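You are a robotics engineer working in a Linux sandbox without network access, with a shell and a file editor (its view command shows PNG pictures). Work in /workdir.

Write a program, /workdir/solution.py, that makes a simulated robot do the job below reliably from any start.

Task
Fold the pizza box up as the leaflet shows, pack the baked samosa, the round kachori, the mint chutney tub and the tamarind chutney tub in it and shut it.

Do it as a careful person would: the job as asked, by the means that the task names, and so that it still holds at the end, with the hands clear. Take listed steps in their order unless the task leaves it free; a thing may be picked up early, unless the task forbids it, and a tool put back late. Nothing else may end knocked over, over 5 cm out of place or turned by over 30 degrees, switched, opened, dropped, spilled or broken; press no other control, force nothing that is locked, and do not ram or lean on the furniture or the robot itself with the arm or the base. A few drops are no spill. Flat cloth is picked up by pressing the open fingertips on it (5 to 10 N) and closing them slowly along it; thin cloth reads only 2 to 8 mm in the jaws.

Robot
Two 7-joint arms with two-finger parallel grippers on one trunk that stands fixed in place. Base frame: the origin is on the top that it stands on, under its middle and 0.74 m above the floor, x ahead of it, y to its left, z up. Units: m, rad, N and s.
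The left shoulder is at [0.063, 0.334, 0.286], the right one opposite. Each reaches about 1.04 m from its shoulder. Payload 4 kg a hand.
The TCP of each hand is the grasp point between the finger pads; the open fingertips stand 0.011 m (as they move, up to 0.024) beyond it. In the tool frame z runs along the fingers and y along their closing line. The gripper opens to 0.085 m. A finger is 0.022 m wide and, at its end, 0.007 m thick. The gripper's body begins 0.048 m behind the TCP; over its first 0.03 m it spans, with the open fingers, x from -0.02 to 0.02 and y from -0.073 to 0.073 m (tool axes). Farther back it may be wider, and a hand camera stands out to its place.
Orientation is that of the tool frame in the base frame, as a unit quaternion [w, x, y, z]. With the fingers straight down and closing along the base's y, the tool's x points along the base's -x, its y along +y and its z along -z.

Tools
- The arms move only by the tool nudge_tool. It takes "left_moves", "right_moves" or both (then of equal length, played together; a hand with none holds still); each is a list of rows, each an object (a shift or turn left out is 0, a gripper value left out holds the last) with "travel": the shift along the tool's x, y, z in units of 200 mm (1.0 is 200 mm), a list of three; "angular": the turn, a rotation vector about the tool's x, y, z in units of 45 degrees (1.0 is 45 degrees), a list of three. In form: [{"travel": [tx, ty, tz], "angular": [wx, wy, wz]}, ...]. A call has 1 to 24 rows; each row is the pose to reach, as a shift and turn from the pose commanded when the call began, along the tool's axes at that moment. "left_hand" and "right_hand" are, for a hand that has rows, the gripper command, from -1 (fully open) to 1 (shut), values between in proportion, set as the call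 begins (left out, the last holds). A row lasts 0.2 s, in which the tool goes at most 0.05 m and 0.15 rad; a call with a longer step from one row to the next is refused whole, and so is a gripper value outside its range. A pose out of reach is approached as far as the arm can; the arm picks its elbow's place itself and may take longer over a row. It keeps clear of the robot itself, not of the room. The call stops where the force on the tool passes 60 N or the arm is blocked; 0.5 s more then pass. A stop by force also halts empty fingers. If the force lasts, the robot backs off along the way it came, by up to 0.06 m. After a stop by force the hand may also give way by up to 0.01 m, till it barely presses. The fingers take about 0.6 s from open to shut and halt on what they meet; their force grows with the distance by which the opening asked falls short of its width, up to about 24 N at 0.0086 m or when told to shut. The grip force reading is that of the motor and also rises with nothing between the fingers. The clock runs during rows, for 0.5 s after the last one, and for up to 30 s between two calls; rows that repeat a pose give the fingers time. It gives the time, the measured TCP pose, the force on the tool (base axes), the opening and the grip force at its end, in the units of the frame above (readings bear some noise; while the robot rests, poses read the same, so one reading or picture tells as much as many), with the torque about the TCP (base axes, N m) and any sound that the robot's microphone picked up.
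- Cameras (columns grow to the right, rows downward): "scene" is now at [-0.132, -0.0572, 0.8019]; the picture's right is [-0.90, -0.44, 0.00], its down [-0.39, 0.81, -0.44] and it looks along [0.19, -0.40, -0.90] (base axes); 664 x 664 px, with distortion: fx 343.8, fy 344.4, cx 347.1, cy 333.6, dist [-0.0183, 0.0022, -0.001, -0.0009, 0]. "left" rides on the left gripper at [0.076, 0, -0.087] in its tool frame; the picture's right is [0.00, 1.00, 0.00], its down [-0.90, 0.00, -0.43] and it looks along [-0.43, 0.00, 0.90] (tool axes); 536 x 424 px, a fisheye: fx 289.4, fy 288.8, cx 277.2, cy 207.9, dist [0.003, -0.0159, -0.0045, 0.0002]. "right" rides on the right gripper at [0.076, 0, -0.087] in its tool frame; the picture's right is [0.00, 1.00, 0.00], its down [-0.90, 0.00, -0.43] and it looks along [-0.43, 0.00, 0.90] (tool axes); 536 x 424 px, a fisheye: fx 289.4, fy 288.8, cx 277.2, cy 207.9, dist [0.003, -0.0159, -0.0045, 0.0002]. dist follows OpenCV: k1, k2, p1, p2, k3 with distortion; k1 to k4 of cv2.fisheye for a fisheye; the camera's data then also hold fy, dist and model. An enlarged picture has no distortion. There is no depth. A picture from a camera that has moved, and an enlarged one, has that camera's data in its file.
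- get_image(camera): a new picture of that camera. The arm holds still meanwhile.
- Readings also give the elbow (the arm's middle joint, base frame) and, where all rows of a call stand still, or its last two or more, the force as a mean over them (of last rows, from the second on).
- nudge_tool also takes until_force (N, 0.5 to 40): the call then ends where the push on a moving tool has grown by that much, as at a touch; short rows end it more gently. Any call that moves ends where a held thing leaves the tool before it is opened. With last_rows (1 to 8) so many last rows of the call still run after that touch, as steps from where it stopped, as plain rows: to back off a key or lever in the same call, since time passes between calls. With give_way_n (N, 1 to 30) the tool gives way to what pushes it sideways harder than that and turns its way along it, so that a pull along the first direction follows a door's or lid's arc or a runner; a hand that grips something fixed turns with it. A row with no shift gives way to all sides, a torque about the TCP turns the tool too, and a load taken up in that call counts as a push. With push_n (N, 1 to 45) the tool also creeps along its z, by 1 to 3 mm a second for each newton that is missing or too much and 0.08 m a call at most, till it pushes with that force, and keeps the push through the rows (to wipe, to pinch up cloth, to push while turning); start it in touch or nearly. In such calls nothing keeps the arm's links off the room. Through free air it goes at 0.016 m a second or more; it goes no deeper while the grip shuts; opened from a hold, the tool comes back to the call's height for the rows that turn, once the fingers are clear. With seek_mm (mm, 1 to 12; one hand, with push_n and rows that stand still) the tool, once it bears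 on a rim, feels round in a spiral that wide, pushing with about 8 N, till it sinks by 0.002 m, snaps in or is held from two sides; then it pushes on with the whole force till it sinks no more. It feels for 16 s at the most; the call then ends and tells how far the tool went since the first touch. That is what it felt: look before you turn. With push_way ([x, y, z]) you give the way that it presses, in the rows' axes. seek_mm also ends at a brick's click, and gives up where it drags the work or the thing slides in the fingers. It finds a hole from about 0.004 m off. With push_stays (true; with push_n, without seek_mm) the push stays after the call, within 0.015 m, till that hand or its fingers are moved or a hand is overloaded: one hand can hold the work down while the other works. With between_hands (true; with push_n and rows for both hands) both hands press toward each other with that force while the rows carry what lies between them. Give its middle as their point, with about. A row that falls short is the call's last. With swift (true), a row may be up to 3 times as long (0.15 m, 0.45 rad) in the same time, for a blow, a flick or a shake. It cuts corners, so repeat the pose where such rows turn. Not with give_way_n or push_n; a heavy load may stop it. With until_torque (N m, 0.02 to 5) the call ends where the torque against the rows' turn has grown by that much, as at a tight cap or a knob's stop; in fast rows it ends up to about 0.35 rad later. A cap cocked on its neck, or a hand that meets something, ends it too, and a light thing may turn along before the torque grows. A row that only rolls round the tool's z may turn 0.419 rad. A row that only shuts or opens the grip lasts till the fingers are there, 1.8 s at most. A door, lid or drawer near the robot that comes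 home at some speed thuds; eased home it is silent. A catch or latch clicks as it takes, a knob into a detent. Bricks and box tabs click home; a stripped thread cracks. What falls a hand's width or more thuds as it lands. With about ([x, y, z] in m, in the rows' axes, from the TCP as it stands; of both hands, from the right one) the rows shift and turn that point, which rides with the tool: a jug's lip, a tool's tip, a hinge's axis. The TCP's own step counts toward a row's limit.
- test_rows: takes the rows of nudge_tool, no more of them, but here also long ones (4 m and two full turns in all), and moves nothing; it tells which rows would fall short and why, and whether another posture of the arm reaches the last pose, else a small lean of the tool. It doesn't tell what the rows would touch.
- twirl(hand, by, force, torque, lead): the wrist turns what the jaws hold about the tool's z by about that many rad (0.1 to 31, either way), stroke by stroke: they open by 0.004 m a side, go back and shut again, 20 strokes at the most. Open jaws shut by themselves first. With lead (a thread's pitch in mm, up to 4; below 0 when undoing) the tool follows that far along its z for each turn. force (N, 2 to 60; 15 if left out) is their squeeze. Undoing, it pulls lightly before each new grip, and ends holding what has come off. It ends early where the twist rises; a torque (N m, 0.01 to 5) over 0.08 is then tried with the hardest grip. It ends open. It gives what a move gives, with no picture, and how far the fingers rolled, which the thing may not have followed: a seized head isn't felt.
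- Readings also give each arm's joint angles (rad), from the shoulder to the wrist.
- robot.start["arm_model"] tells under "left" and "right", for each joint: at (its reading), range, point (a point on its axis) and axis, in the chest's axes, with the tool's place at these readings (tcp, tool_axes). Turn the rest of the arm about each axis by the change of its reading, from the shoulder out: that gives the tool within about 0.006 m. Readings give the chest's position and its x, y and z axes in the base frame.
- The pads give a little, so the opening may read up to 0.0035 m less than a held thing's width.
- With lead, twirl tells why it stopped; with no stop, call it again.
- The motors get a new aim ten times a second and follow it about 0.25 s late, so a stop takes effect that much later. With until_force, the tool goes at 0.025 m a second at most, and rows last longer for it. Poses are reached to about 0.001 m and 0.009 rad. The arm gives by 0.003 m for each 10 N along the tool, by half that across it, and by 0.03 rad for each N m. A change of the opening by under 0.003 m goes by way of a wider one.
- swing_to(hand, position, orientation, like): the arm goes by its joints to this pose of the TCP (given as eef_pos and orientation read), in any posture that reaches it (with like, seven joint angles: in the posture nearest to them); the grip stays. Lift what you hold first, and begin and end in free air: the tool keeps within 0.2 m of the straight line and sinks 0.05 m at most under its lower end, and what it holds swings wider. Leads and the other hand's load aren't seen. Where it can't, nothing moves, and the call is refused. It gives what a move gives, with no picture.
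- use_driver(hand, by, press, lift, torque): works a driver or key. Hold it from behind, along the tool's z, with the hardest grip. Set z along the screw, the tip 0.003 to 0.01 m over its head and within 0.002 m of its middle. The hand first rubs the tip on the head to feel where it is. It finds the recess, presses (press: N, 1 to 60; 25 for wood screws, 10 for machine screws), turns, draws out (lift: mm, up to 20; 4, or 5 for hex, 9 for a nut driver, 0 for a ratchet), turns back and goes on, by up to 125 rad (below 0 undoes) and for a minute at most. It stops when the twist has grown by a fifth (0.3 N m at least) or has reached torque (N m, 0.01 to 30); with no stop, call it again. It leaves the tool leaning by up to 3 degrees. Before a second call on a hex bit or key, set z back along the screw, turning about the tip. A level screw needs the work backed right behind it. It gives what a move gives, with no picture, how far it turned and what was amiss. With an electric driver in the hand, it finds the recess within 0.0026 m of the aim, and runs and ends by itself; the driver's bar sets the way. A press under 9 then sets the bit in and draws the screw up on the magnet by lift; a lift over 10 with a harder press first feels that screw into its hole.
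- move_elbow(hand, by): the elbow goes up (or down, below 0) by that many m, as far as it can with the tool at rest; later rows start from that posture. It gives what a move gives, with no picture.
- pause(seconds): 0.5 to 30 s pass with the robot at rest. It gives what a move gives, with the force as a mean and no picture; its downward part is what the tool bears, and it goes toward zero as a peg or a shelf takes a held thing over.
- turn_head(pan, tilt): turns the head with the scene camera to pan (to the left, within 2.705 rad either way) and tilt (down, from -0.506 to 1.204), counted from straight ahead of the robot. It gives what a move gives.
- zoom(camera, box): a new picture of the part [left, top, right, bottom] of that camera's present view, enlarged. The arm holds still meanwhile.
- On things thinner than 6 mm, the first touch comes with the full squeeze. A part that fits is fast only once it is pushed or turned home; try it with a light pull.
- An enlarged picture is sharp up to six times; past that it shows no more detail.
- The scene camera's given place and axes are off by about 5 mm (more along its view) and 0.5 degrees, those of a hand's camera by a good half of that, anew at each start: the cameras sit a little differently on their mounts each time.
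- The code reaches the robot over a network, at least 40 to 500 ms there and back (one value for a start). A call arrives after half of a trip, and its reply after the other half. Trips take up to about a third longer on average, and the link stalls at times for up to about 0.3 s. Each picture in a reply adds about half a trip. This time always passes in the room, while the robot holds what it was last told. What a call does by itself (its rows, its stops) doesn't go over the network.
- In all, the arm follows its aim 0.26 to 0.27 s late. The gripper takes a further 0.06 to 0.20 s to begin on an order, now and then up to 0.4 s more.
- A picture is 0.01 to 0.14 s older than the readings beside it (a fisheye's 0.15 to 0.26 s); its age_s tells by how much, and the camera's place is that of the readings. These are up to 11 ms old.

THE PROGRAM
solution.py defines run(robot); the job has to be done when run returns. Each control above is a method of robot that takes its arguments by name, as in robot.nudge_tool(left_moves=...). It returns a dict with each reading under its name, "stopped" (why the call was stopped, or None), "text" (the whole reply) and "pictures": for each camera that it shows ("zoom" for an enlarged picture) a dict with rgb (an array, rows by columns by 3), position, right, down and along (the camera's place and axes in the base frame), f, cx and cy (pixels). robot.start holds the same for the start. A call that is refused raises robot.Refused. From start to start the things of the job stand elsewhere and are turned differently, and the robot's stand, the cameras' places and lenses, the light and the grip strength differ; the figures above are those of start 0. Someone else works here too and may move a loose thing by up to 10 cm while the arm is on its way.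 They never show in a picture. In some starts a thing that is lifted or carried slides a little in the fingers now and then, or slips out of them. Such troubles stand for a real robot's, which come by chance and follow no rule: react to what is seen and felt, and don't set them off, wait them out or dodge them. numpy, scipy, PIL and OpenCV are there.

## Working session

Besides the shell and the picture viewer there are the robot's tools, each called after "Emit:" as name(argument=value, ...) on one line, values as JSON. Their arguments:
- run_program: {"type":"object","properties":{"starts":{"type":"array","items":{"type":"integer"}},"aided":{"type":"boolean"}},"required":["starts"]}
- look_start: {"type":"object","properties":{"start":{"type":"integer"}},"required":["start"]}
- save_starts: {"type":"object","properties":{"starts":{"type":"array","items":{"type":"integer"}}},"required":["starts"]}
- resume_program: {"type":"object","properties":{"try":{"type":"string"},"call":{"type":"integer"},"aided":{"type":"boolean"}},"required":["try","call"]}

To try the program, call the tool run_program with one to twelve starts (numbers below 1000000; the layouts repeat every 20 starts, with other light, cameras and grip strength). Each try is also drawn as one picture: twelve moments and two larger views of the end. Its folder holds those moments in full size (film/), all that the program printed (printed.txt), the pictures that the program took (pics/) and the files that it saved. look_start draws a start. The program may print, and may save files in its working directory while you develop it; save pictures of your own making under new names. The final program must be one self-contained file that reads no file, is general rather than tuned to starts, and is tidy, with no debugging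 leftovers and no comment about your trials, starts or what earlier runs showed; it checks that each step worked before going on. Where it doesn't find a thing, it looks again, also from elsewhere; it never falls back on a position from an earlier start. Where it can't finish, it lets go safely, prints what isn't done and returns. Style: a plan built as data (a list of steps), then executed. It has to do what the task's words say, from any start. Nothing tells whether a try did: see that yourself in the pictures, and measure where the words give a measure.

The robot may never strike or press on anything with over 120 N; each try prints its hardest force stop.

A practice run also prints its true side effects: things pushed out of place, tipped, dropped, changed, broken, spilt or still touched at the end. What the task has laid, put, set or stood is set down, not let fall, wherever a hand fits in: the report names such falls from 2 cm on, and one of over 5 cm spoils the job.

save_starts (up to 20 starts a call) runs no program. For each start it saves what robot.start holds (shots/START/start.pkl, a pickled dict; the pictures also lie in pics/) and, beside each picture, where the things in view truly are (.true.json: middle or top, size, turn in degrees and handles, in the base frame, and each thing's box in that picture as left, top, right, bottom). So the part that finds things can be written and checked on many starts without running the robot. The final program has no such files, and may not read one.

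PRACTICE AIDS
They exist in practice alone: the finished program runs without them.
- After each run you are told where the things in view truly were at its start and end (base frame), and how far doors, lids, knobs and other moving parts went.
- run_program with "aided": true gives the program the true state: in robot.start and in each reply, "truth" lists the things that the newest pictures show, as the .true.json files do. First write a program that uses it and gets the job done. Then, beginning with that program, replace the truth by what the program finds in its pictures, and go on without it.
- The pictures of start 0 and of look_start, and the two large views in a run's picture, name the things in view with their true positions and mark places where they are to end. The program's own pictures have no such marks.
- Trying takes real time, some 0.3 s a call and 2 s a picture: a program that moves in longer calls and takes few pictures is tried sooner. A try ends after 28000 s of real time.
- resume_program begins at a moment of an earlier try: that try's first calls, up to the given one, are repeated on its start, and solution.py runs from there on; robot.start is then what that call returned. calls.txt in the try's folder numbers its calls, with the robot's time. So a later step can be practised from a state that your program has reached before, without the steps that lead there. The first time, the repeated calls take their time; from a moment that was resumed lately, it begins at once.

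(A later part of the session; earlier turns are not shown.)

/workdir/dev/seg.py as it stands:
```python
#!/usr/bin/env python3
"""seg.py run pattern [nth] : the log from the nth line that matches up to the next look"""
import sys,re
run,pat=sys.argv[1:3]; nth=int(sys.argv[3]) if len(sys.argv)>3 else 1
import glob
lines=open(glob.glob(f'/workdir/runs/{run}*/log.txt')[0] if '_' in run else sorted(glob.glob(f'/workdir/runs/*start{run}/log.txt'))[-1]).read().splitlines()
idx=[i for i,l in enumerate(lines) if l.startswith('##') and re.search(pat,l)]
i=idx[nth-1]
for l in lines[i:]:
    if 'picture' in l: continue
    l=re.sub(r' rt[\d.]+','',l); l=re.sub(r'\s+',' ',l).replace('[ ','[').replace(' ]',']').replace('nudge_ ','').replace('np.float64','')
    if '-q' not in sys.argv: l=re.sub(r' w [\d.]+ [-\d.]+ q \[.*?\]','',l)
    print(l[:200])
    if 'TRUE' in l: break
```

View /workdir/my/a.png

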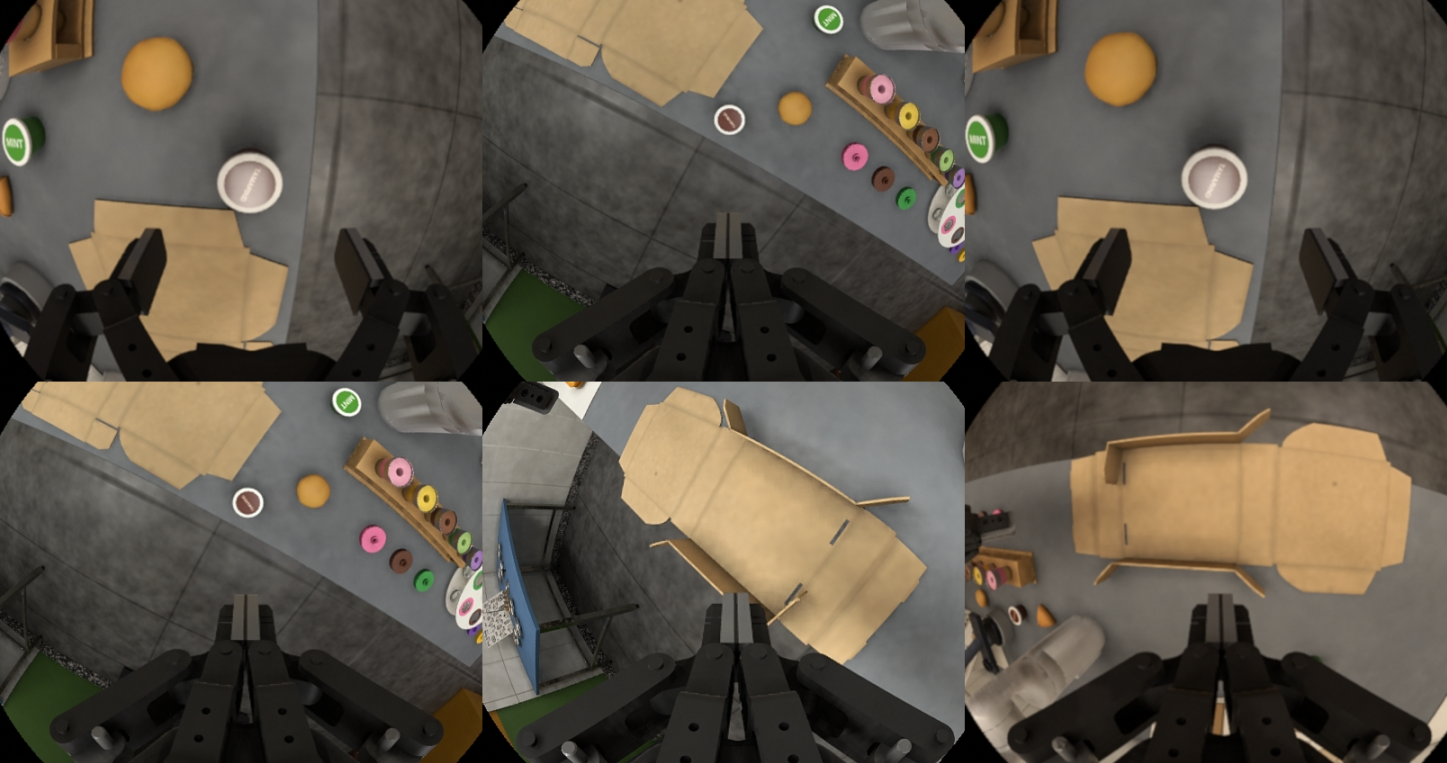

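```bash
cd /workdir/runs; short() { cut -c1-200 | sed -E 's/ (rs|ls|rfe|lfe)=[-0-9]+//g; s/agree //; s/cpu [0-9.]+ //; s/np.float64//g' ; }; awk '/\[576s\]/{f=1} f' 043_start121/story.txt | short | head -42; echo ======; awk '/\[817s\]/{f=1} f' 043_start123/story.txt | short | head -36
```

```text
[576s]   look 1.00 pics 55 (0.242,-0.445,-34) fw=90 wt=90 iw=90 rbe=80 lbe=81
        TRUE off [-0.2  1. ] 0.2 tilt 0 fw=90 wt=70 iw=106 rbe=82 lbe=81 rk:9mm
[576s] fold left back ear worker left ((30, 0), 1) 0.041 holder ((0.04, -0.03), 270, 15) 0.015 cpu 0.5
[614s]   look 0.77 pics 58 (0.240,-0.446,-34) fw=90 wt=90 iw=90 rbe=80 lbe=96
        TRUE off [0.7 1.7] -0.2 tilt 0 fw=90 wt=54 iw=62 rbe=82 lbe=97 rk:9mm
[614s] fold right back ear worker left ((30, 10), 1) 0.030 holder ((0.04, -0.03), 60, 15) 0.017 cpu 0.5
[655s]   look 0.78 pics 61 (0.240,-0.447,-34) fw=90 wt=90 iw=90 rbe=95 lbe=96
        TRUE off [-0.4  1.8] -0.5 tilt 0 fw=51 wt=54 iw=61 rbe=100 lbe=97 rk:9mm bs:6mm
[655s] fold back wall worker left (0, -12, 1, 35) 0.041 holder ((0.04, -0.04), 300, 15) 0.013 cpu 0.5
[713s]   look 0.69 pics 64 (0.241,-0.446,-33) fw=90 wt=90 iw=90 bw=29 l=13 f=7 rbe=94 lbe=96
        TRUE off [-0.7  1.6] 0.3 tilt 0 fw=51 wt=54 iw=61 bw=30 l=12 rbe=100 lbe=97 rk:9mm bs:6mm
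[713s] fold left wing worker left (-0.01, 0, 0, 1) 0.039 holder ((0.085, -0.015), 330, 37) 0.029 cpu 0.8
[804s]   look 0.82 pics 67 (0.242,-0.445,-33) fw=90 wt=90 iw=90 bw=27 f=9 rbe=95 lbe=96 lw=93
        TRUE off [-1.1  0.7] 0.2 tilt 0 fw=51 wt=53 iw=61 bw=30 l=8 rbe=100 lbe=97 lw=101 rk:9mm bs:6mm
[804s] fold right wing worker right (0.035, -12, 0, 1) 0.036 holder ((0.085, 0.015), 180, 37) 0.027 cpu 0.5
[864s]   look 0.82 pics 70 (0.241,-0.446,-33) fw=90 wt=90 iw=90 bw=21 l=7 f=-3 rbe=94 rw=102 lbe=95 lw=103
        TRUE off [-0.7  1.8] 0.4 tilt 0 fw=51 wt=53 iw=61 bw=21 l=7 rbe=99 rw=101 lbe=97 lw=101 rk:9mm
[864s] fold flap worker left (0.0, 0, 0, 1) 0.040 holder ((0.085, 0), 330, 27) 0.034 cpu 0.5
[920s]   look 0.90 pics 73 (0.227,-0.466,-33) fw=90 wt=90 iw=90 bw=19 l=12 f=6 rbe=94 rw=118 lbe=96 lw=105
        TRUE off [-0.6 25.6] 0.5 tilt 0 fw=51 wt=53 iw=61 bw=21 l=6 f=55 rbe=99 rw=101 lbe=97 lw=101 rk:9mm
[920s] Setback: the flap did not stay folded
[926s]   look 0.86 pics 75 (0.225,-0.471,-33) fw=90 wt=90 iw=90 bw=15 l=18 f=12 rbe=94 rw=113 lbe=96 lw=106
        TRUE off [-1.1 31.3] 0.3 tilt 0 fw=51 wt=53 iw=61 bw=21 l=6 f=55 rbe=99 rw=101 lbe=97 lw=101 rk:9mm
[926s] schedule cpu 5: 1 legs (0.203,-0.424,-45) f | 1 legs (0.292,-0.294,-37) bs,rk,mct,tct,l
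[926s] slide to (0.203,-0.424,-45)
[956s]   look 0.83 pics 78 (0.205,-0.425,-45) fw=90 wt=90 iw=90 bw=15 l=15 f=15 rbe=94 rw=110 lbe=96 lw=111
        TRUE off [-0.8 28.8] 0.1 tilt 0 fw=51 wt=53 iw=61 bw=21 l=7 f=55 rbe=99 rw=101 lbe=97 lw=101 rk:9mm
[956s] fold flap worker right (0.0, 0, 0, 1) 0.040 holder ((0.085, 0), 210, 27) 0.041 cpu 0.5
[982s] Setback: the panel's edge was not felt
[996s]   look 0.82 pics 81 (0.223,-0.407,-45) fw=90 wt=90 iw=90 bw=18 l=7 f=19 rbe=94 rw=105 lbe=94 lw=102
        TRUE off [-0.8  3.1] -0.1 tilt 0 fw=51 wt=53 iw=61 bw=19 l=6 f=17 rbe=99 rw=101 lbe=97 lw=101 rk:9mm bs:6mm
[996s] Setback: the flap did not stay folded
[1003s]   look 0.80 pics 83 (0.224,-0.406,-45) fw=90 wt=90 iw=90 bw=18 l=8 f=20 rbe=94 rw=104 lbe=94 lw=101
        TRUE off [-1.  2.] -0.2 tilt 0 fw=51 wt=53 iw=61 bw=19 l=6 f=17 rbe=99 rw=101 lbe=97 lw=101 rk:9mm bs:6mm
[1003s] schedule cpu 5: 1 legs (0.215,-0.388,-36) f | 1 legs (0.274,-0.308,-35) bs,rk,mct,tct,l
[1003s] slide to (0.215,-0.388,-36)
[1027s]   look 0.80 pics 86 (0.216,-0.388,-36) fw=90 wt=90 iw=90 bw=18 l=8 f=19 rbe=94 rw=101 lbe=93 lw=103
        TRUE off [-1.1  2.3] 0.0 tilt 0 fw=50 wt=53 iw=61 bw=20 l=6 f=17 rbe=99 rw=101 lbe=97 lw=101 rk:9mm bs:6mm
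[1027s] fold flap worker right (0.0, -12, 0, 1) 0.024 holder ((0.085, -0.015), 210, 37) 0.040 cpu 0.6
[1058s] Setback: its edge slipped off the finger
[1075s]   look 0.83 pics 89 (0.215,-0.390,-36) fw=90 wt=90 iw=90 bw=17 l=9 f=26 rbe=94 rw=103 lbe=92 lw=102
        TRUE off [-0.5  4.1] 0.0 tilt 0 fw=50 wt=53 iw=61 bw=19 l=6 f=29 rbe=99 rw=101 lbe=97 lw=101 rk:9mm tct:9mm
======
[817s]   look 1.00 pics 85 (0.360,-0.075,7) fw=90 wt=90 iw=90 rbe=77 lbe=83
        TRUE off [ 0.8 -0.8] 0.3 tilt 0 fw=90 wt=70 iw=108 rbe=80 lbe=82 bs:6mm
[817s] fold left back ear worker left ((20, 10), -1) 0.030 holder ((-0.04, -0.03), 300, 27) 0.017 cpu 2.5
[872s]   look 1.00 pics 88 (0.361,-0.075,7) fw=90 wt=90 iw=90 rbe=77 lbe=3
        TRUE off [-0.4 -0.9] -0.0 tilt 0 fw=90 wt=70 iw=107 rbe=80 lbe=102 bs:6mm
[872s] Setback: the left back ear did not stay folded
[877s]   look 1.00 pics 90 (0.362,-0.075,7) fw=90 wt=90 iw=90 rbe=77 lbe=4
        TRUE off [-0.6 -0.8] -0.0 tilt 0 fw=90 wt=70 iw=107 rbe=80 lbe=102 bs:6mm
[877s] schedule cpu 4: 1 legs (0.339,-0.061,-7) lbe,rbe,bw,lw,rw,f,bs,rk,mct,tct,l
[877s] slide to (0.339,-0.061,-7)
[897s]   look 0.99 pics 93 (0.338,-0.062,-7) fw=90 wt=90 iw=90 rbe=76 lbe=3
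        TRUE off [-0.6 -0.1] -0.6 tilt 0 fw=90 wt=70 iw=107 rbe=80 lbe=102 bs:6mm
[897s] fold left back ear worker left ((20, 10), 1) 0.025 holder ((0.04, -0.03), 0, 15) 0.020 cpu 0.6
[932s]   look 1.00 pics 96 (0.338,-0.062,-7) fw=90 wt=90 iw=90 rbe=77 lbe=99
        TRUE off [-0.1 -0.2] 0.1 tilt 0 fw=90 wt=70 iw=106 rbe=80 lbe=103 bs:6mm
[932s] fold right back ear worker left ((30, 0), 1) 0.041 holder ((0, -0.03), 300, 15) 0.032 cpu 0.6
[964s]   look 1.00 pics 99 (0.339,-0.062,-8) fw=90 wt=90 iw=90 rbe=92 lbe=99
        TRUE off [ 0.5 -0.4] 0.1 tilt 0 fw=90 wt=70 iw=106 rbe=95 lbe=103
[964s] fold back wall worker left (0.04, 12, 1, 35) 0.037 holder ((0, -0.01), 300, 27) 0.030 cpu 0.5
[1004s]   look 0.75 pics 102 (0.339,-0.063,-8) fw=90 wt=90 iw=90 bw=30 l=10 f=8 rbe=92 lbe=99
        TRUE off [-0.6  0.7] -0.2 tilt 0 fw=90 wt=52 iw=64 bw=30 l=10 f=3 rbe=95 lbe=103
[1004s] fold left wing worker left (0.01, -24, 0, 1) 0.029 holder ((0.085, -0.015), 330, 46) 0.039 cpu 0.7
[1067s]   look 0.89 pics 105 (0.340,-0.063,-8) fw=90 wt=90 iw=90 bw=22 l=6 f=3 rbe=92 lbe=99 lw=101
        TRUE off [-1.9  1.6] -0.1 tilt 0 fw=90 wt=52 iw=64 bw=22 l=7 f=2 rbe=94 lbe=103 lw=101
[1067s] fold right wing worker left (0.035, -12, 0, 1) 0.036 holder ((0.085, 0.015), 180, 37) 0.030 cpu 0.7
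[1119s]   look 0.84 pics 108 (0.338,-0.063,-8) fw=90 wt=90 iw=90 bw=19 l=8 f=3 rbe=92 rw=103 lbe=97 lw=103
        TRUE off [0.6 2.1] -0.0 tilt 0 fw=90 wt=52 iw=64 bw=21 l=6 f=2 rbe=94 rw=100 lbe=103 lw=101
[1119s] fold flap worker left (0.0, 12, 0, 1) 0.036 holder ((0.085, 0.015), 330, 37) 0.040 cpu 0.7
[1163s]   look 0.90 pics 111 (0.333,-0.087,-9) fw=90 wt=90 iw=90 bw=18 l=14 rbe=92 rw=115 lbe=97 lw=111
        TRUE off [ 0.6 26.9] -0.5 tilt 0 fw=51 wt=52 iw=64 bw=21 l=6 f=2 rbe=94 rw=100 lbe=103 lw=101
[1163s] Setback: the flap did not stay folded
[1168s]   look 0.85 pics 113 (0.334,-0.088,-8) fw=90 wt=90 iw=90 bw=17 l=13 rbe=92 rw=115 lbe=97 lw=109
        TRUE off [ 0.5 26.9] -0.7 tilt 0 fw=51 wt=52 iw=64 bw=21 l=6 f=2 rbe=94 rw=100 lbe=103 lw=101
[1168s] schedule cpu 2: 0 legs (0.334,-0.088,-8) f,bs,rk,mct,tct,l
[1168s] fold flap worker left (0.0, 12, 0, 1) 0.024 holder ((0.085, 0.015), 300, 37) 0.034 cpu 0.7
[1195s] Setback: its edge slipped off the finger
```

```bash
cd /workdir/runs; short() { cut -c1-200 | sed -E 's/ (rs|ls|rfe|lfe|fw|wt|iw)=(8[5-9]|9[0-4])//g; s/agree //; s/cpu [0-9.]+ //; s/np.float64//g' ; }; awk '/\[460s\]/{f=1} f' 043_start130/story.txt | short | grep -v "set down" | head -75 | grep -vE "^\[[0-9]+s\]   look|schedule" ; ../dev/seg.py 130 "fold back wall" 1 | cut -c1-120
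```

```text
        TRUE off [0.2 0.8] 0.2 tilt 0 rbe=82 lbe=81 bs:6mm
[460s]   heard heard: click, click
[460s] fold left back ear worker right ((30, 0), -1) 0.041 holder ((0.04, 0), 0, 15) 0.045 cpu 0.6
        TRUE off [-0.8  1.3] -0.4 tilt 0 rbe=82 lbe=94 bs:6mm
[496s] fold right back ear worker right ((30, 10), 1) 0.030 holder ((-0.04, 0), 180, 15) 0.044 cpu 0.5
        TRUE off [-0.7  1.9] -0.6 tilt 0 rbe=101 lbe=94 bs:7mm
[536s] fold back wall worker right (-0.04, -12, 1, 35) 0.037 holder ((0, -0.01), 240, 27) 0.036 cpu 0.5
        TRUE off [-0.7  1.3] -0.6 tilt 0 rbe=101 lbe=94 bs:6mm
[572s] Setback: the back wall did not stay folded
        TRUE off [-0.6  1.4] -0.6 tilt 0 rbe=101 lbe=94 bs:6mm
[577s] fold left back ear worker right ((30, 0), -1) 0.041 holder ((0.04, 0), 0, 15) 0.045 cpu 0.5
        TRUE off [-0.4  0.8] -0.3 tilt 0 rbe=101 lbe=95 bs:6mm
[618s] fold right back ear worker right ((30, 10), 1) 0.034 holder ((-0.04, 0), 180, 15) 0.044 cpu 0.5
        TRUE off [-1.1  1.7] -0.5 tilt 0 rbe=102 lbe=95 bs:7mm
[657s] fold back wall worker right (-0.04, -12, 1, 35) 0.037 holder ((0, -0.01), 240, 27) 0.034 cpu 0.6
        TRUE off [-0.7  1.4] -0.5 tilt 0 rbe=102 lbe=95 bs:7mm
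[693s] Setback: the back wall did not stay folded
        TRUE off [-0.7  1.4] -0.5 tilt 0 rbe=102 lbe=95 bs:7mm
[698s] fold left back ear worker right ((30, 0), -1) 0.041 holder ((0.04, 0), 0, 15) 0.045 cpu 0.5
        TRUE off [-0.3  1.2] -0.3 tilt 0 rbe=102 lbe=96 bs:7mm
[740s] fold right back ear worker right ((30, 10), 1) 0.037 holder ((0, 0), 240, 37) 0.033 cpu 0.5
        TRUE off [-0.6  1.7] -0.1 tilt 0 rbe=102 lbe=96 bs:7mm
[777s] fold back wall worker right (-0.04, -12, 1, 35) 0.037 holder ((0, -0.01), 240, 27) 0.034 cpu 0.5
        TRUE off [-0.8  0.9] -0.0 tilt 0 rbe=102 lbe=96 bs:7mm
[812s] Setback: the back wall did not stay folded
        TRUE off [-0.9  0.9] 0.0 tilt 0 rbe=102 lbe=96 bs:7mm
[816s] slide to (0.354,-0.175,-173)
        TRUE off [-1.   1.3] -0.7 tilt 0 rbe=102 lbe=96 bs:7mm
[831s] fold left back ear worker right ((30, 0), -1) 0.041 holder ((0.04, 0), 0, 15) 0.045 cpu 0.5
        TRUE off [0.3 0.2] 0.4 tilt 0 rbe=102 lbe=96 bs:7mm
[872s] fold right back ear worker right ((30, 0), 1) 0.041 holder ((0, 0), 240, 37) 0.033 cpu 0.5
        TRUE off [-0.   0.9] 0.3 tilt 0 rbe=102 lbe=96 bs:7mm
[910s] Setback: the right back ear did not stay folded
        TRUE off [-0.4  0.7] 0.2 tilt 0 rbe=102 lbe=96 bs:7mm
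[914s] fold right back ear worker right ((30, 10), 1) 0.033 holder ((-0.04, 0), 180, 15) 0.045 cpu 0.6
        TRUE off [-1.1  0.9] -0.2 tilt 0 rbe=103 lbe=96 bs:7mm
[950s] fold back wall worker right (0, 0, 1, 35) 0.045 holder ((0, -0.01), 240, 37) 0.025 cpu 0.5
        TRUE off [0.1 0.8] 0.1 tilt 0 rbe=103 lbe=96 bs:7mm
[988s] Setback: the back wall did not stay folded
        TRUE off [0.4 1. ] 0.1 tilt 0 rbe=103 lbe=96 bs:6mm
[994s] fold left back ear worker right ((30, 0), -1) 0.041 holder ((0.04, 0), 0, 15) 0.045 cpu 0.6
        TRUE off [0.3 1. ] 0.4 tilt 0 rbe=103 lbe=96 bs:6mm
[1035s] fold right back ear worker right ((30, 0), 1) 0.041 holder ((0, 0), 240, 37) 0.033 cpu 0.5
        TRUE off [-0.7  0.9] -0.2 tilt 0 rbe=103 lbe=96 bs:7mm
[1074s] fold back wall worker right (0, 0, 1, 35) 0.045 holder ((0, -0.01), 240, 37) 0.025 cpu 0.5
        TRUE off [-0.7  1. ] 0.1 tilt 0 bw=31 l=5 f=28 rbe=103 lbe=96 bs:7mm
[1111s] fold left wing worker right (-0.035, 12, 0, 1) 0.036 holder ((0.085, -0.015), 300, 37) 0.032 cpu 0.7
## [536s] fold back wall worker right (-0.04, -12, 1, 35) 0.037 holder ((0, -0.01), 240, 27) 0.036 cpu 0.5
540.5 l n12 tip [3.5 -3.8 80.5] F [0.6 0. -0.2] O [-0.3 -0. -0.4] 
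542.8 l n7 tip [3.7 -3.2 7.3] F [4.8 -8.9 28.9] O [0.1 0.9 0.1] 
546.1 r n13 tip [49.1 388.2 85.5] F [0.3 -0.2 0.] O [4.1 -7.8 28.3] 
547.0 move_e r n0 0.01286830282816053 tip [49. 388.4 85.6] F [0.9 -0.3 -0.2] O [4.7 -8.3 29.4] 
547.9 l n1 tip [3.6 -3. 7.4] F [-0.3 -5. 31.1] O [0.2 0.9 -0.2] 
549.9 r n7 tip [49.2 389.4 1.3] F [1.2 -0.7 0.2] O [1.6 -5.6 31.8] 
551.4 r n4 tip [48. 384.9 0.8] F [2.7 21.6 1.3] O [-0.6 -7.8 31.8] 
554.1 r n10 tip [51.1 381.4 46.5] F [-0.3 0.8 -0.6] O [0.7 -8.2 31.6] 
557.9 r n15 tip [49.1 281.7 168.5] F [0.1 -0.2 -0.3] O [0.1 -8.4 31.8] 
561.4 r n14 tip [52. 8.3 241.9] F [1.2 0.8 -0.4] O [0.5 -7.6 31.8] 
565.2 r n16 tip [47.1 333.7 235.7] F [-0.2 0.4 -0.3] O [0.5 -7.4 31.4] 
568.3 r n11 tip [2.9 165.3 252.5] F [-0. 0.1 0.1] O [-0.2 -7.1 31.5] 
570.0 l n5 tip [3.6 -1.8 79.2] F [0.1 -0.3 -0.2] O [-0.2 -0.3 0.2] 
572.4 l n8 tip [-0.7 -52.8 249.6] F [-0.5 -0.6 0.2] O [-0.5 0.1 0.1] 
## [572s] look agree 1.00 cpu 0.7 pics 58 (0.351,-0.136,176) fw=90 wt=90 iw=90 f=8 rs=90 rfe=90 rbe=98 ls=90 lfe=90 lbe=
 TRUE off [-0.7 1.3] -0.6 tilt 0 fw=89 wt=86 iw=93 rs=89 rfe=90 rbe=101 ls=89 lfe=90 lbe=94 bs:6mm
```

```bash
cd /workdir/runs; f() { ../dev/seg.py $1 "fold back wall" $2 | grep -v move_e | sed -E 's/ O \[.*\]//; s/ (rs|ls|rfe|lfe|fw|wt|iw)=(8[5-9]|9[0-4])//g' | awk 'NR==1 || /tip \[[-0-9. ]+ (3[0-9][0-9]|2[0-9][0-9]|-?[0-9]|-?[0-9][0-9])\.[0-9]* [-0-9.]+\]/ || /TRUE|look|Setback/' | cut -c1-130 | grep -vE "^[0-9.]+ $3 "; }; f 124 1 l; f 121 1 r; f 123 1 r; f 130 5 l; for i in 1 2 3 4; do f 131 $i x; done
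```

```text
## [597s] fold back wall worker right (-0.04, 0, 1, 35) 0.037 holder ((0, -0.01), 240, 27) 0.036 cpu 0.5
608.0 r n13 tip [40.1 394.7 81.7] F [-0.4 1.4 0.7] 
612.7 r n7 tip [39.7 393.8 -0.2] F [0.8 0.4 3.] 
614.3 r n4 tip [39.2 385.1 0.] F [0.6 8.9 3.1] 
617.1 r n10 tip [40.7 388.2 43.1] F [0.9 -0.2 0.5] 
620.9 r n15 tip [40.7 284.1 167.4] F [-0.7 0.9 0.2] 
624.5 r n14 tip [40.4 12.6 241.] F [0.5 -0.3 0.6] 
628.7 r n16 tip [40.1 337. 232.7] F [0.7 0.1 0.6] 
## [636s] look agree 1.00 cpu 0.7 pics 56 (0.358,-0.183,-175) bw=29 l=11 f=6 rbe=97 lbe=97
 TRUE off [-0.8 0.2] 0.1 tilt 0 bw=29 l=11 rbe=97 lbe=95 bs:9mm
## [655s] fold back wall worker left (0, -12, 1, 35) 0.041 holder ((0.04, -0.04), 300, 15) 0.013 cpu 0.5
675.0 l n12 tip [7.7 394. 84.2] F [0.9 0.2 0.5] 
680.5 l n7 tip [8.1 393.6 0.8] F [-0.1 0.2 0.3] 
682.2 l n4 tip [7.4 386.5 -0.8] F [-2. 9.6 3.1] 
685.4 l n10 tip [5.3 390.2 47.2] F [0.4 1. -0.2] 
689.3 l n15 tip [9.3 283.6 168.7] F [-0.8 0.3 0.6] 
693.3 l n14 tip [8.5 12.4 241.7] F [0.4 1.4 0.8] 
697.4 l n16 tip [8.8 338.2 236.2] F [0.8 -0.1 0.1] 
## [713s] look agree 0.69 cpu 0.8 pics 64 (0.241,-0.446,-33) bw=29 l=13 f=7 rbe=94 lbe=96
 TRUE off [-0.7 1.6] 0.3 tilt 0 fw=51 wt=54 iw=61 bw=30 l=12 rbe=100 lbe=97 rk:9mm bs:6mm
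## [964s] fold back wall worker left (0.04, 12, 1, 35) 0.037 holder ((0, -0.01), 300, 27) 0.030 cpu 0.5
975.4 l n13 tip [-49.7 392.8 82.7] F [0.3 0. -0.1] 
979.6 l n7 tip [-48.3 392.6 0.6] F [0.1 -0.1 5.2] 
981.2 l n4 tip [-49. 384.1 0.7] F [-2.1 15.4 3.6] 
984.0 l n10 tip [-49. 385.4 44.4] F [-0.2 -0.1 -0.1] 
987.8 l n15 tip [-50.8 283.7 167.2] F [-0.5 0.3 0.2] 
991.4 l n14 tip [-51.9 11.4 242.8] F [-0. 0.8 0.4] 
996.1 l n16 tip [-50.6 336.7 234.9] F [-0.8 -0. 0.4] 
## [1004s] look agree 0.75 cpu 0.8 pics 102 (0.339,-0.063,-8) bw=30 l=10 f=8 rbe=92 lbe=99
 TRUE off [-0.6 0.7] -0.2 tilt 0 wt=52 iw=64 bw=30 l=10 f=3 rbe=95 lbe=103
## [1074s] fold back wall worker right (0, 0, 1, 35) 0.045 holder ((0, -0.01), 240, 37) 0.025 cpu 0.5
1084.7 r n13 tip [-0.4 388.3 81.2] F [0.6 0.3 -0.1] 
1087.7 r n7 tip [0.7 388. 0.] F [-1.2 -1.6 3.5] 
1089.1 r n4 tip [0.7 379.7 0.8] F [1.3 9.5 4.4] 
1091.6 r n9 tip [0.8 378.5 43.3] F [0.1 0.3 0.] 
1095.2 r n15 tip [2.7 277. 168.9] F [-0.3 1.4 1.6] 
1098.7 r n14 tip [1.2 7.4 239.5] F [-0.3 -0.5 -0.2] 
1102.7 r n16 tip [0.9 332.2 234.6] F [0.1 -0.4 0.4] 
## [1111s] look agree 0.99 cpu 0.7 pics 110 (0.357,-0.177,-174) bw=32 l=4 f=31 rbe=97 lbe=97
 TRUE off [-0.7 1.] 0.1 tilt 0 bw=31 l=5 f=28 rbe=103 lbe=96 bs:7mm
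## [790s] fold back wall worker right (-0.04, -24, 1, 35) 0.029 holder ((-0.04, -0.04), 210, 15) 0.021 cpu 0.5
799.4 l n18 tip [-28.9 -36.8 81.2] F [0.5 -0.3 -0.5] 
801.5 l n7 tip [-29. -35.9 13.] F [3.6 -0.5 53.2] 
805.7 r n18 tip [25.1 265.9 168.8] F [0.6 0.3 0.] 
809.9 r n18 tip [46.1 394.7 83.4] F [1. -1. -0.4] 
812.1 l n2 tip [-29.3 -32.1 12.3] F [-0.4 -10.5 30.8] 
812.9 l n1 tip [-29.5 -31.6 12.3] F [-1.3 -2.9 32.5] 
814.8 r n7 tip [46.3 394.4 3.5] F [-0.8 0.3 9.3] 
816.2 r n4 tip [46.5 380.6 3.8] F [0.3 5. 7.4] 
817.0 r n1 tip [46.3 377.1 3.6] F [0.7 5.3 9.3] 
817.8 r n1 tip [46.4 374.2 3.6] F [0.1 5.8 9.1] 
818.6 r n1 tip [46.2 371.4 3.6] F [0.8 5.4 8.7] 
## [819s] Setback: the panel's edge was not felt
820.2 r n5 tip [46.5 368.6 117.2] F [-0.2 -0.2 -0.4] 
822.0 l n6 tip [-29.2 -36.7 81.] F [-0.3 -0.6 0.8] 
824.4 l n8 tip [1.7 1.1 270.8] F [0.2 1.3 0.4] 
## [828s] look agree 0.77 cpu 0.8 pics 85 (0.260,0.082,-173) bw=-3 l=7 f=24 rbe=97 lbe=98
 TRUE off [-0.1 26.5] -0.8 tilt 0 fw=51 wt=48 iw=64 rbe=100 lbe=92 bs:7mm
## [954s] fold back wall worker right (-0.04, -12, 1, 35) 0.033 holder ((0, -0.01), 210, 27) 0.021 cpu 0.5
957.7 l n9 tip [9.5 -7.2 82.9] F [0. 0.1 0.2] 
959.8 l n7 tip [10.4 -6.6 7.4] F [0.1 -2.4 31.6] 
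963.0 r n13 tip [46.6 394. 81.6] F [0.8 -0.8 -0.4] 
965.2 r n7 tip [46.9 393.8 0.5] F [0.2 0.1 6.6] 
966.6 r n4 tip [46.1 384.7 0.9] F [1.7 14.3 4.6] 
969.2 r n10 tip [46.8 387.3 42.1] F [0.2 0.3 0.] 
972.8 r n15 tip [48.5 283.7 166.9] F [-0.6 -1. -0.3] 
976.2 r n14 tip [47. 11.8 238.3] F [0.1 -0.1 0.2] 
980.2 r n16 tip [48.6 337.4 232.6] F [1. -0.6 -0.2] 
984.7 l n4 tip [10.4 -6.7 82.6] F [-0.6 0.7 0.2] 
987.1 l n8 tip [-39.4 17. 269.9] F [0.3 -0.2 0.5] 
## [987s] look agree 0.65 cpu 0.7 pics 104 (0.237,0.064,-165) f=9 rbe=98 lbe=99
 TRUE off [0. -0.3] -0.2 tilt 0 fw=49 wt=47 iw=57 rbe=100 ls=78 lfe=80 lbe=101 bs:7mm
## [1106s] fold back wall worker right (0.04, -12, 1, 35) 0.037 holder ((0.04, -0.04), 0, 15) 0.011 cpu 0.5
1111.1 l n14 tip [-3. -13.5 167.2] F [-0.6 0.6 -0.2] 
1114.5 l n14 tip [28.4 -41. 80.8] F [0.5 -0.1 0.] 
1116.6 l n7 tip [28.8 -41.2 5.1] F [-0.2 0.3 38.3] 
1119.8 r n13 tip [-33.3 395.8 80.7] F [0. -0.2 0.5] 
1121.6 l n1 tip [28.9 -41.2 5.2] F [-0. -7. 32.1] 
1123.6 r n7 tip [-33.5 395. 0.4] F [-0.3 -0.9 5.4] 
1125.0 r n4 tip [-33.8 384.3 0.8] F [-0.2 6.9 5.2] 
1125.8 r n1 tip [-33.9 383.3 0.8] F [0. 10.8 4.3] 
1128.4 r n10 tip [-32.4 387.4 42.3] F [0.5 0.2 0.4] 
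1132.0 r n15 tip [-31.5 284.7 165.8] F [0.5 -0. 0.1] 
1135.4 r n14 tip [-32.6 12.4 238.9] F [-0.8 0.2 -0.2] 
1139.2 r n16 tip [-30.7 339. 234.] F [-0.8 0.5 -0.2] 
1143.8 l n5 tip [28.5 -39.8 79.8] F [-0.1 1. 0.4] 
1147.1 l n9 tip [-78.5 -19.7 251.8] F [-0.9 0.2 -0.7] 
## [1147s] look agree 0.77 cpu 0.8 pics 118 (0.215,0.077,-157) l=2 f=19 rbe=97 lbe=96
 TRUE off [-1.1 0.7] -1.1 tilt 0 fw=42 wt=50 iw=60 rbe=100 ls=80 lfe=76 lbe=103 bs:7mm
## [1286s] fold back wall worker right (0.04, -12, 1, 35) 0.037 holder ((0.04, -0.04), 0, 15) 0.016 cpu 0.5
1290.5 l n15 tip [-18.9 -30.5 154.8] F [0.8 -0.6 -0.1] 
1293.9 l n14 tip [29.4 -40.6 80.2] F [-0.1 -0.8 0.4] 
1296.0 l n7 tip [28.2 -40.6 5.] F [-2.9 -4.1 35.3] 
1299.2 r n13 tip [-32.1 394.4 81.] F [-1.5 -0.5 0.6] 
1301.1 r n7 tip [-33. 394.6 0.6] F [0.7 -0.3 5.9] 
1302.5 r n4 tip [-34.1 381.8 0.8] F [1.3 4. 5.7] 
1303.5 r n2 tip [-34.2 378.7 0.7] F [-0.1 6.9 4.5] 
1304.3 r n1 tip [-34.4 376.9 0.9] F [-0.7 6.7 3.3] 
1305.1 r n1 tip [-34.2 376.4 1.6] F [-0.4 11.6 5.7] 
1307.5 r n9 tip [-33.2 379.4 40.5] F [0.2 0.4 0.1] 
1311.1 r n15 tip [-32. 284. 167.2] F [0.4 0.8 1.2] 
1314.5 r n14 tip [-32.2 12.5 237.7] F [1. -0. 0.4] 
1318.2 r n16 tip [-31.2 338.4 233.5] F [-0. -0.4 0.9] 
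1322.6 l n4 tip [29.5 -40.3 80.4] F [-0.5 0.2 0.6] 
1325.5 l n7 tip [-78.1 -18.5 252.4] F [-0.4 -0.1 -0.1] 
## [1326s] look agree 0.75 cpu 0.6 pics 142 (0.184,0.035,-150) bw=30 l=8 f=25 rbe=95 lbe=98
 TRUE off [-1. 0.4] -0.6 tilt 0 fw=41 wt=50 iw=60 bw=30 l=8 f=23 rbe=100 lfe=84 lbe=103
```

```bash
cd /workdir; ls dev dev/src; wc -l dev/src/*; cat dev/x.sh; cat dev/aid.py
```

```text
dev:
aid.py
aid_old.py
cam.py
cma.py
dat.py
e1.py
e10.py
e11.py
e12.py
e13.py
e2.py
e20.py
e21.py
e3.py
e4.py
e5.py
e6.py
e7.py
e8.py
e9.py
fake.py
kin0.py
lay.py
mk_scenes.py
mont.py
old_job.py
ov.py
per.py
py.sh
seg.py
shots.py
show.sh
sim.py
src
src_036
src_039
src_042
sub.py
t1.py
t10.py
t11.py
t12.py
t13.py
t14.py
t15.py
t16.py
t17.py
t18.py
t19.py
t2.py
t20.py
t21.py
t22.py
t23.py
t24.py
t25.py
t26.py
t3.py
t30.py
t31.py
t32.py
t33.py
t34.py
t35.py
t4.py
t5.py
t6.py
t7.py
t8.py
t9.py
truescene.py
x.sh
xlib.py

dev/src:
00_head.py
10_arm.py
20_box.py
30_photo.py
40_scene.py
50_plan.py
60_folds.py
70_schedule.py
80_job.py
   110 dev/src/00_head.py
   239 dev/src/10_arm.py
    90 dev/src/20_box.py
   223 dev/src/30_photo.py
   195 dev/src/40_scene.py
   178 dev/src/50_plan.py
   464 dev/src/60_folds.py
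   216 dev/src/70_schedule.py
   349 dev/src/80_job.py
  2064 total
#!/bin/bash
# dev/x.sh files... : experiment build
cd /workdir; cat dev/src/[0-9]*.py "$@" > solution.py; python3 -m py_compile solution.py


# ---------------------------------------------------------------- development only
import time, pickle, traceback
np.set_printoptions(precision=3, suppress=True, linewidth=220)
SHORT = {"left lid wing": "left wing", "right lid wing": "right wing", "lid flap": "flap"}
TRUTH, STATE, PICS = {}, {"stop": None}, []


def absorb(reply):
    for thing in reply.get("truth") or []:
        TRUTH[thing["name"]] = thing


def true_box():
    b = TRUTH["pizza box"]
    return Box(shift(*b["centre"][:2]) @ rz(b["yaw"]),
               {SHORT.get(n[10:], n[10:]): t["now"] for n, t in TRUTH.items() if n.startswith("pizza box ") and "now" in t})


def brief(name):
    return "".join(word[0] for word in name.split())


def angles_text(box):
    return " ".join(f"{brief(n)}={a:.0f}" for n, a in box.angles.items() if abs(a) > 1.5)


def log(*a):
    with open("log.txt", "a") as f:
        print(*a, file=f)


def say(*a):
    rig = STATE["job"].rig
    text = f"[{rig.reading['time_s']:.0f}s] " + " ".join(map(str, a))
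    log("##", text)
    with open("story.txt", "a") as f:
        print(text, file=f)


def xy(pose):
    return f"({pose[0,3]:.3f},{pose[1,3]:.3f},{heading(pose):.0f})"


def wrapm(cls, name):
    def deco(fn):
        inner = getattr(cls, name)
        setattr(cls, name, lambda self, *a, **k: fn(self, inner, *a, **k))
    return deco


@wrapm(Rig, "call")
def _(self, inner, tool, **k):
    t0 = time.time()
    r = inner(self, tool, **k)
    hand = k.get("hand") or ("left" if "left_moves" in k else "right")
    B = STATE["job"].box.pose if "job" in STATE else np.eye(4)
    B = shift(*B[:2, 3]) @ rz(heading(B))
    p = inv(B) @ self.pose(hand)
    log(f"{self.reading['time_s']:.1f} rt{time.time()-t0:.1f} {tool[:6]} {hand[0]} n{len(k.get(hand+'_moves',[]))} {k.get('until_force','')}{k.get('by','')}",
        "tip", (1000 * place(p, (0, 0, tip_length(self.opening(hand))))).round(1), "F", (B[:3, :3].T @ self.force(hand)).round(1),
        "O", (B[:3, :3].T @ self.force(OTHER[hand])).round(1), "w", self.opening(hand), self.reading[hand + "_finger_force"], "q", self.joints(hand).round(2), (r or "")[:70])
    extra = [l for l in self.reading["text"].splitlines() if not l.startswith(("left_", "right_", "time_s", "chest", "head"))]
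    extra = [l for l in extra if "joints allow" not in l]
    if extra:
        log("      ", " / ".join(extra)[:300])
    if r and "as was asked" not in r:
        say("STOP", tool, hand, r[:90])
    return r


def picture(self, camera):
    reply = self.robot.get_image(camera=camera)
    absorb(reply)
    STATE["pics"] = STATE.get("pics", 0) + 1
    log("picture", STATE["pics"], camera)
    return reply["pictures"][camera]


Rig.picture = picture
_photo_init = Photo.__init__


def photo_init(self, picture, camera, robot, fix):
    _photo_init(self, picture, camera, robot, fix)
    PICS.append(dict(picture=dict(picture, rgb=cv2.imencode(".png", picture["rgb"])[1]), camera=camera, robot=robot, fix=fix.copy(), truth=dict(TRUTH), n=STATE.get("pics")))


Photo.__init__ = photo_init


def compare(job, tag):
    text = f"{tag} {xy(job.box.pose)} {angles_text(job.box)}"
    if "pizza box" in TRUTH:
        t = true_box()
        off = inv(job.box.pose) @ t.pose
        text += f"\n        TRUE off {(off[:2,3]*1000).round(1)} {heading(off):.1f} tilt {TRUTH['pizza box']['tilt']} {angles_text(t)}"
        errs = {brief(n): (1000 * norm(p[:2, 3] - TRUTH[n]["centre"][:2])).round() for n, p in job.scene.snacks.items() if n in TRUTH}
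        text += "".join(f" {n}:{e:.0f}mm" for n, e in errs.items() if e > 5)
    say(text)


_fit_box = fit_box


def fit_box(photos, box, outcomes=({},)):
    t0 = time.process_time()
    fit = _fit_box(photos, box, outcomes)
    STATE["fit"] = f"agree {agreement(photos, fit):.2f} cpu {time.process_time()-t0:.1f} pics {STATE['pics']}"
    STATE.setdefault("looks", []).append(dict(n=STATE["pics"], pose=box.pose, angles=box.angles, outcomes=outcomes, fit=(fit.pose, fit.angles)))
    if agreement(photos, fit) <= 0.5:
        say("poor fit", STATE["fit"], angles_text(fit))
    return fit


@wrapm(Observer, "look")
def _(self, inner, *a):
    inner(self, *a)
    compare(self, "  look " + STATE["fit"])


@wrapm(Observer, "survey")
def _(self, inner):
    inner(self)
    compare(self, "survey")
    say("snacks", {brief(n): xy(p) for n, p in self.scene.snacks.items()}, "edge", round(self.scene.edge, 3), self.scene.to_wall)


@wrapm(Observer, "calibrate")
def _(self, inner):
    n = STATE["pics"]
    inner(self)
    compare(self, f"calibrate {STATE['pics']-n} pics")


@wrapm(Scheduler, "schedule")
def _(self, inner, todo):
    t0 = time.process_time()
    visits = inner(self, todo)
    say(f"schedule cpu {time.process_time()-t0:.0f}:", " | ".join(f"{len(v.legs)} legs {xy(v.pose)} " + ",".join(brief(s.name) for s in v.steps) for v in visits))
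    return visits


@wrapm(Job, "slide")
def _(self, inner, goal):
    say("slide to", xy(goal))
    inner(self, goal)


@wrapm(Job, "transfer")
def _(self, inner, name, goal):
    say("transfer", name, xy(self.scene.snacks[name]), "to", xy(goal))
    inner(self, name, goal)
    say("  set down", xy(self.scene.snacks[name]), "true", TRUTH.get(name, {}).get("centre"), TRUTH.get(name, {}).get("tilt"))


@wrapm(Job, "team_up")
def _(self, inner, fold):
    t0 = time.process_time()
    r = inner(self, fold)
    say("fold", fold.name, "worker", r[0].hand, r[0].style, f"{r[0].score:.3f}", "holder", r[1].style, f"{r[1].score:.3f}", f"cpu {time.process_time()-t0:.1f}")
    return r


class Enough(Exception):
    pass


@wrapm(Job, "fold")
def _(self, inner, step):
    if STATE["stop"] and STATE["stop"](self, step):
        raise Enough
    try:
        inner(self, step)
    finally:
        if self.rig.heard:
            say("  heard", self.rig.heard)


_print = print


def print(*a, **k):
    if not k and "job" in STATE:
        say(*a)
    _print(*a, **k)


ARM_MODEL = {'left': {'at': [0.47909, 0.54873, 1.05086, 1.37811, -0.47194, 1.47952, -2.59391], 'range': [[-3.05433, 3.05433], [-2.19911, 2.19911], [-3.05433, 3.05433], [0.03491, 2.53073], [-3.05433, 3.05433], [-2.04204, 2.04204], [-3.05433, 3.05433]], 'point': [[0.06, 0.33, -0.1283], [0.0625, 0.3348, 0.0], [0.1628, 0.2899, 0.1795], [0.2629, 0.2343, 0.3562], [0.4429, 0.3373, 0.3343], [0.5331, 0.3921, 0.3247], [0.5332, 0.3919, 0.1572]], 'axis': [[0.0, 0.0, -1.0], [0.4609, 0.8875, 0.0], [0.4628, -0.2404, 0.8532], [-0.4282, 0.7822, 0.4526], [0.8504, 0.5182, -0.0909], [-0.5203, 0.854, -0.0002], [0.0004, 0.0, -1.0]], 'slides': [False, False, False, False, False, False, False], 'tcp': [0.5333, 0.3919, 0.0152], 'tool_axes': [[-1.0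, 0.0004, -0.0004], [0.0004, 1.0, 0.0], [0.0004, 0.0, -1.0]]}, 'right': {'at': [0.74613, 0.37001, -0.05742, 1.53135, 0.02147, 1.24058, 2.3349], 'range': [[-3.05433, 3.05433], [-2.19911, 2.19911], [-3.05433, 3.05433], [0.03491, 2.53073], [-3.05433, 3.05433], [-2.04204, 2.04204], [-3.05433, 3.05433]], 'point': [[0.06, -0.33, -0.1283], [0.0636, -0.3339, 0.0], [0.1238, -0.287, 0.1962], [0.1751, -0.2309, 0.3925], [0.307, -0.0841, 0.3251], [0.3762, -0.0116, 0.2908], [0.3761, -0.0114, 0.1233]], 'axis': [[0.0, 0.0, 1.0], [-0.6788, 0.7343, 0.0], [-0.2655, -0.2454, -0.9323], [-0.7169, 0.6969, 0.0207], [-0.6546, -0.6831, 0.324], [-0.7219, 0.692, 0.0003], [0.0001, -0.0004, 1.0]], 'slides': [False, False, False, False, False, False, False], 'tcp': [0.3761, -0.0114, -0.0188], 'tool_axes': [[-1.0, 0.0002, 0.0001], [0.0002, 1.0, 0.0004], [-0.0001, 0.0004, -1.0]]}}


@wrapm(Job, "__init__")
def _(self, inner, robot):
    robot.start.setdefault("arm_model", ARM_MODEL)
    absorb(robot.start)
    inner(self, robot)
    STATE["job"] = self


_run = run


def save():
    job = STATE["job"]
    pickle.dump(dict(pics=PICS, looks=STATE.get("looks"), greys=job.greys, fixes=job.fixes, heights=job.scene.heights, arm_model=job.rig.robot.start["arm_model"],
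                     counter=(job.scene.to_wall, job.scene.wall, job.scene.edge)), open("data.pkl", "wb"))


def run(robot):
    try:
        _run(robot)
    except Enough:
        say("enough")
    except Exception:
        say(traceback.format_exc())
        _print(traceback.format_exc()[-600:])
    finally:
        say("cpu total %.0f" % time.process_time(), "MB", __import__("resource").getrusage(0).ru_maxrss // 1024)
        save()
```

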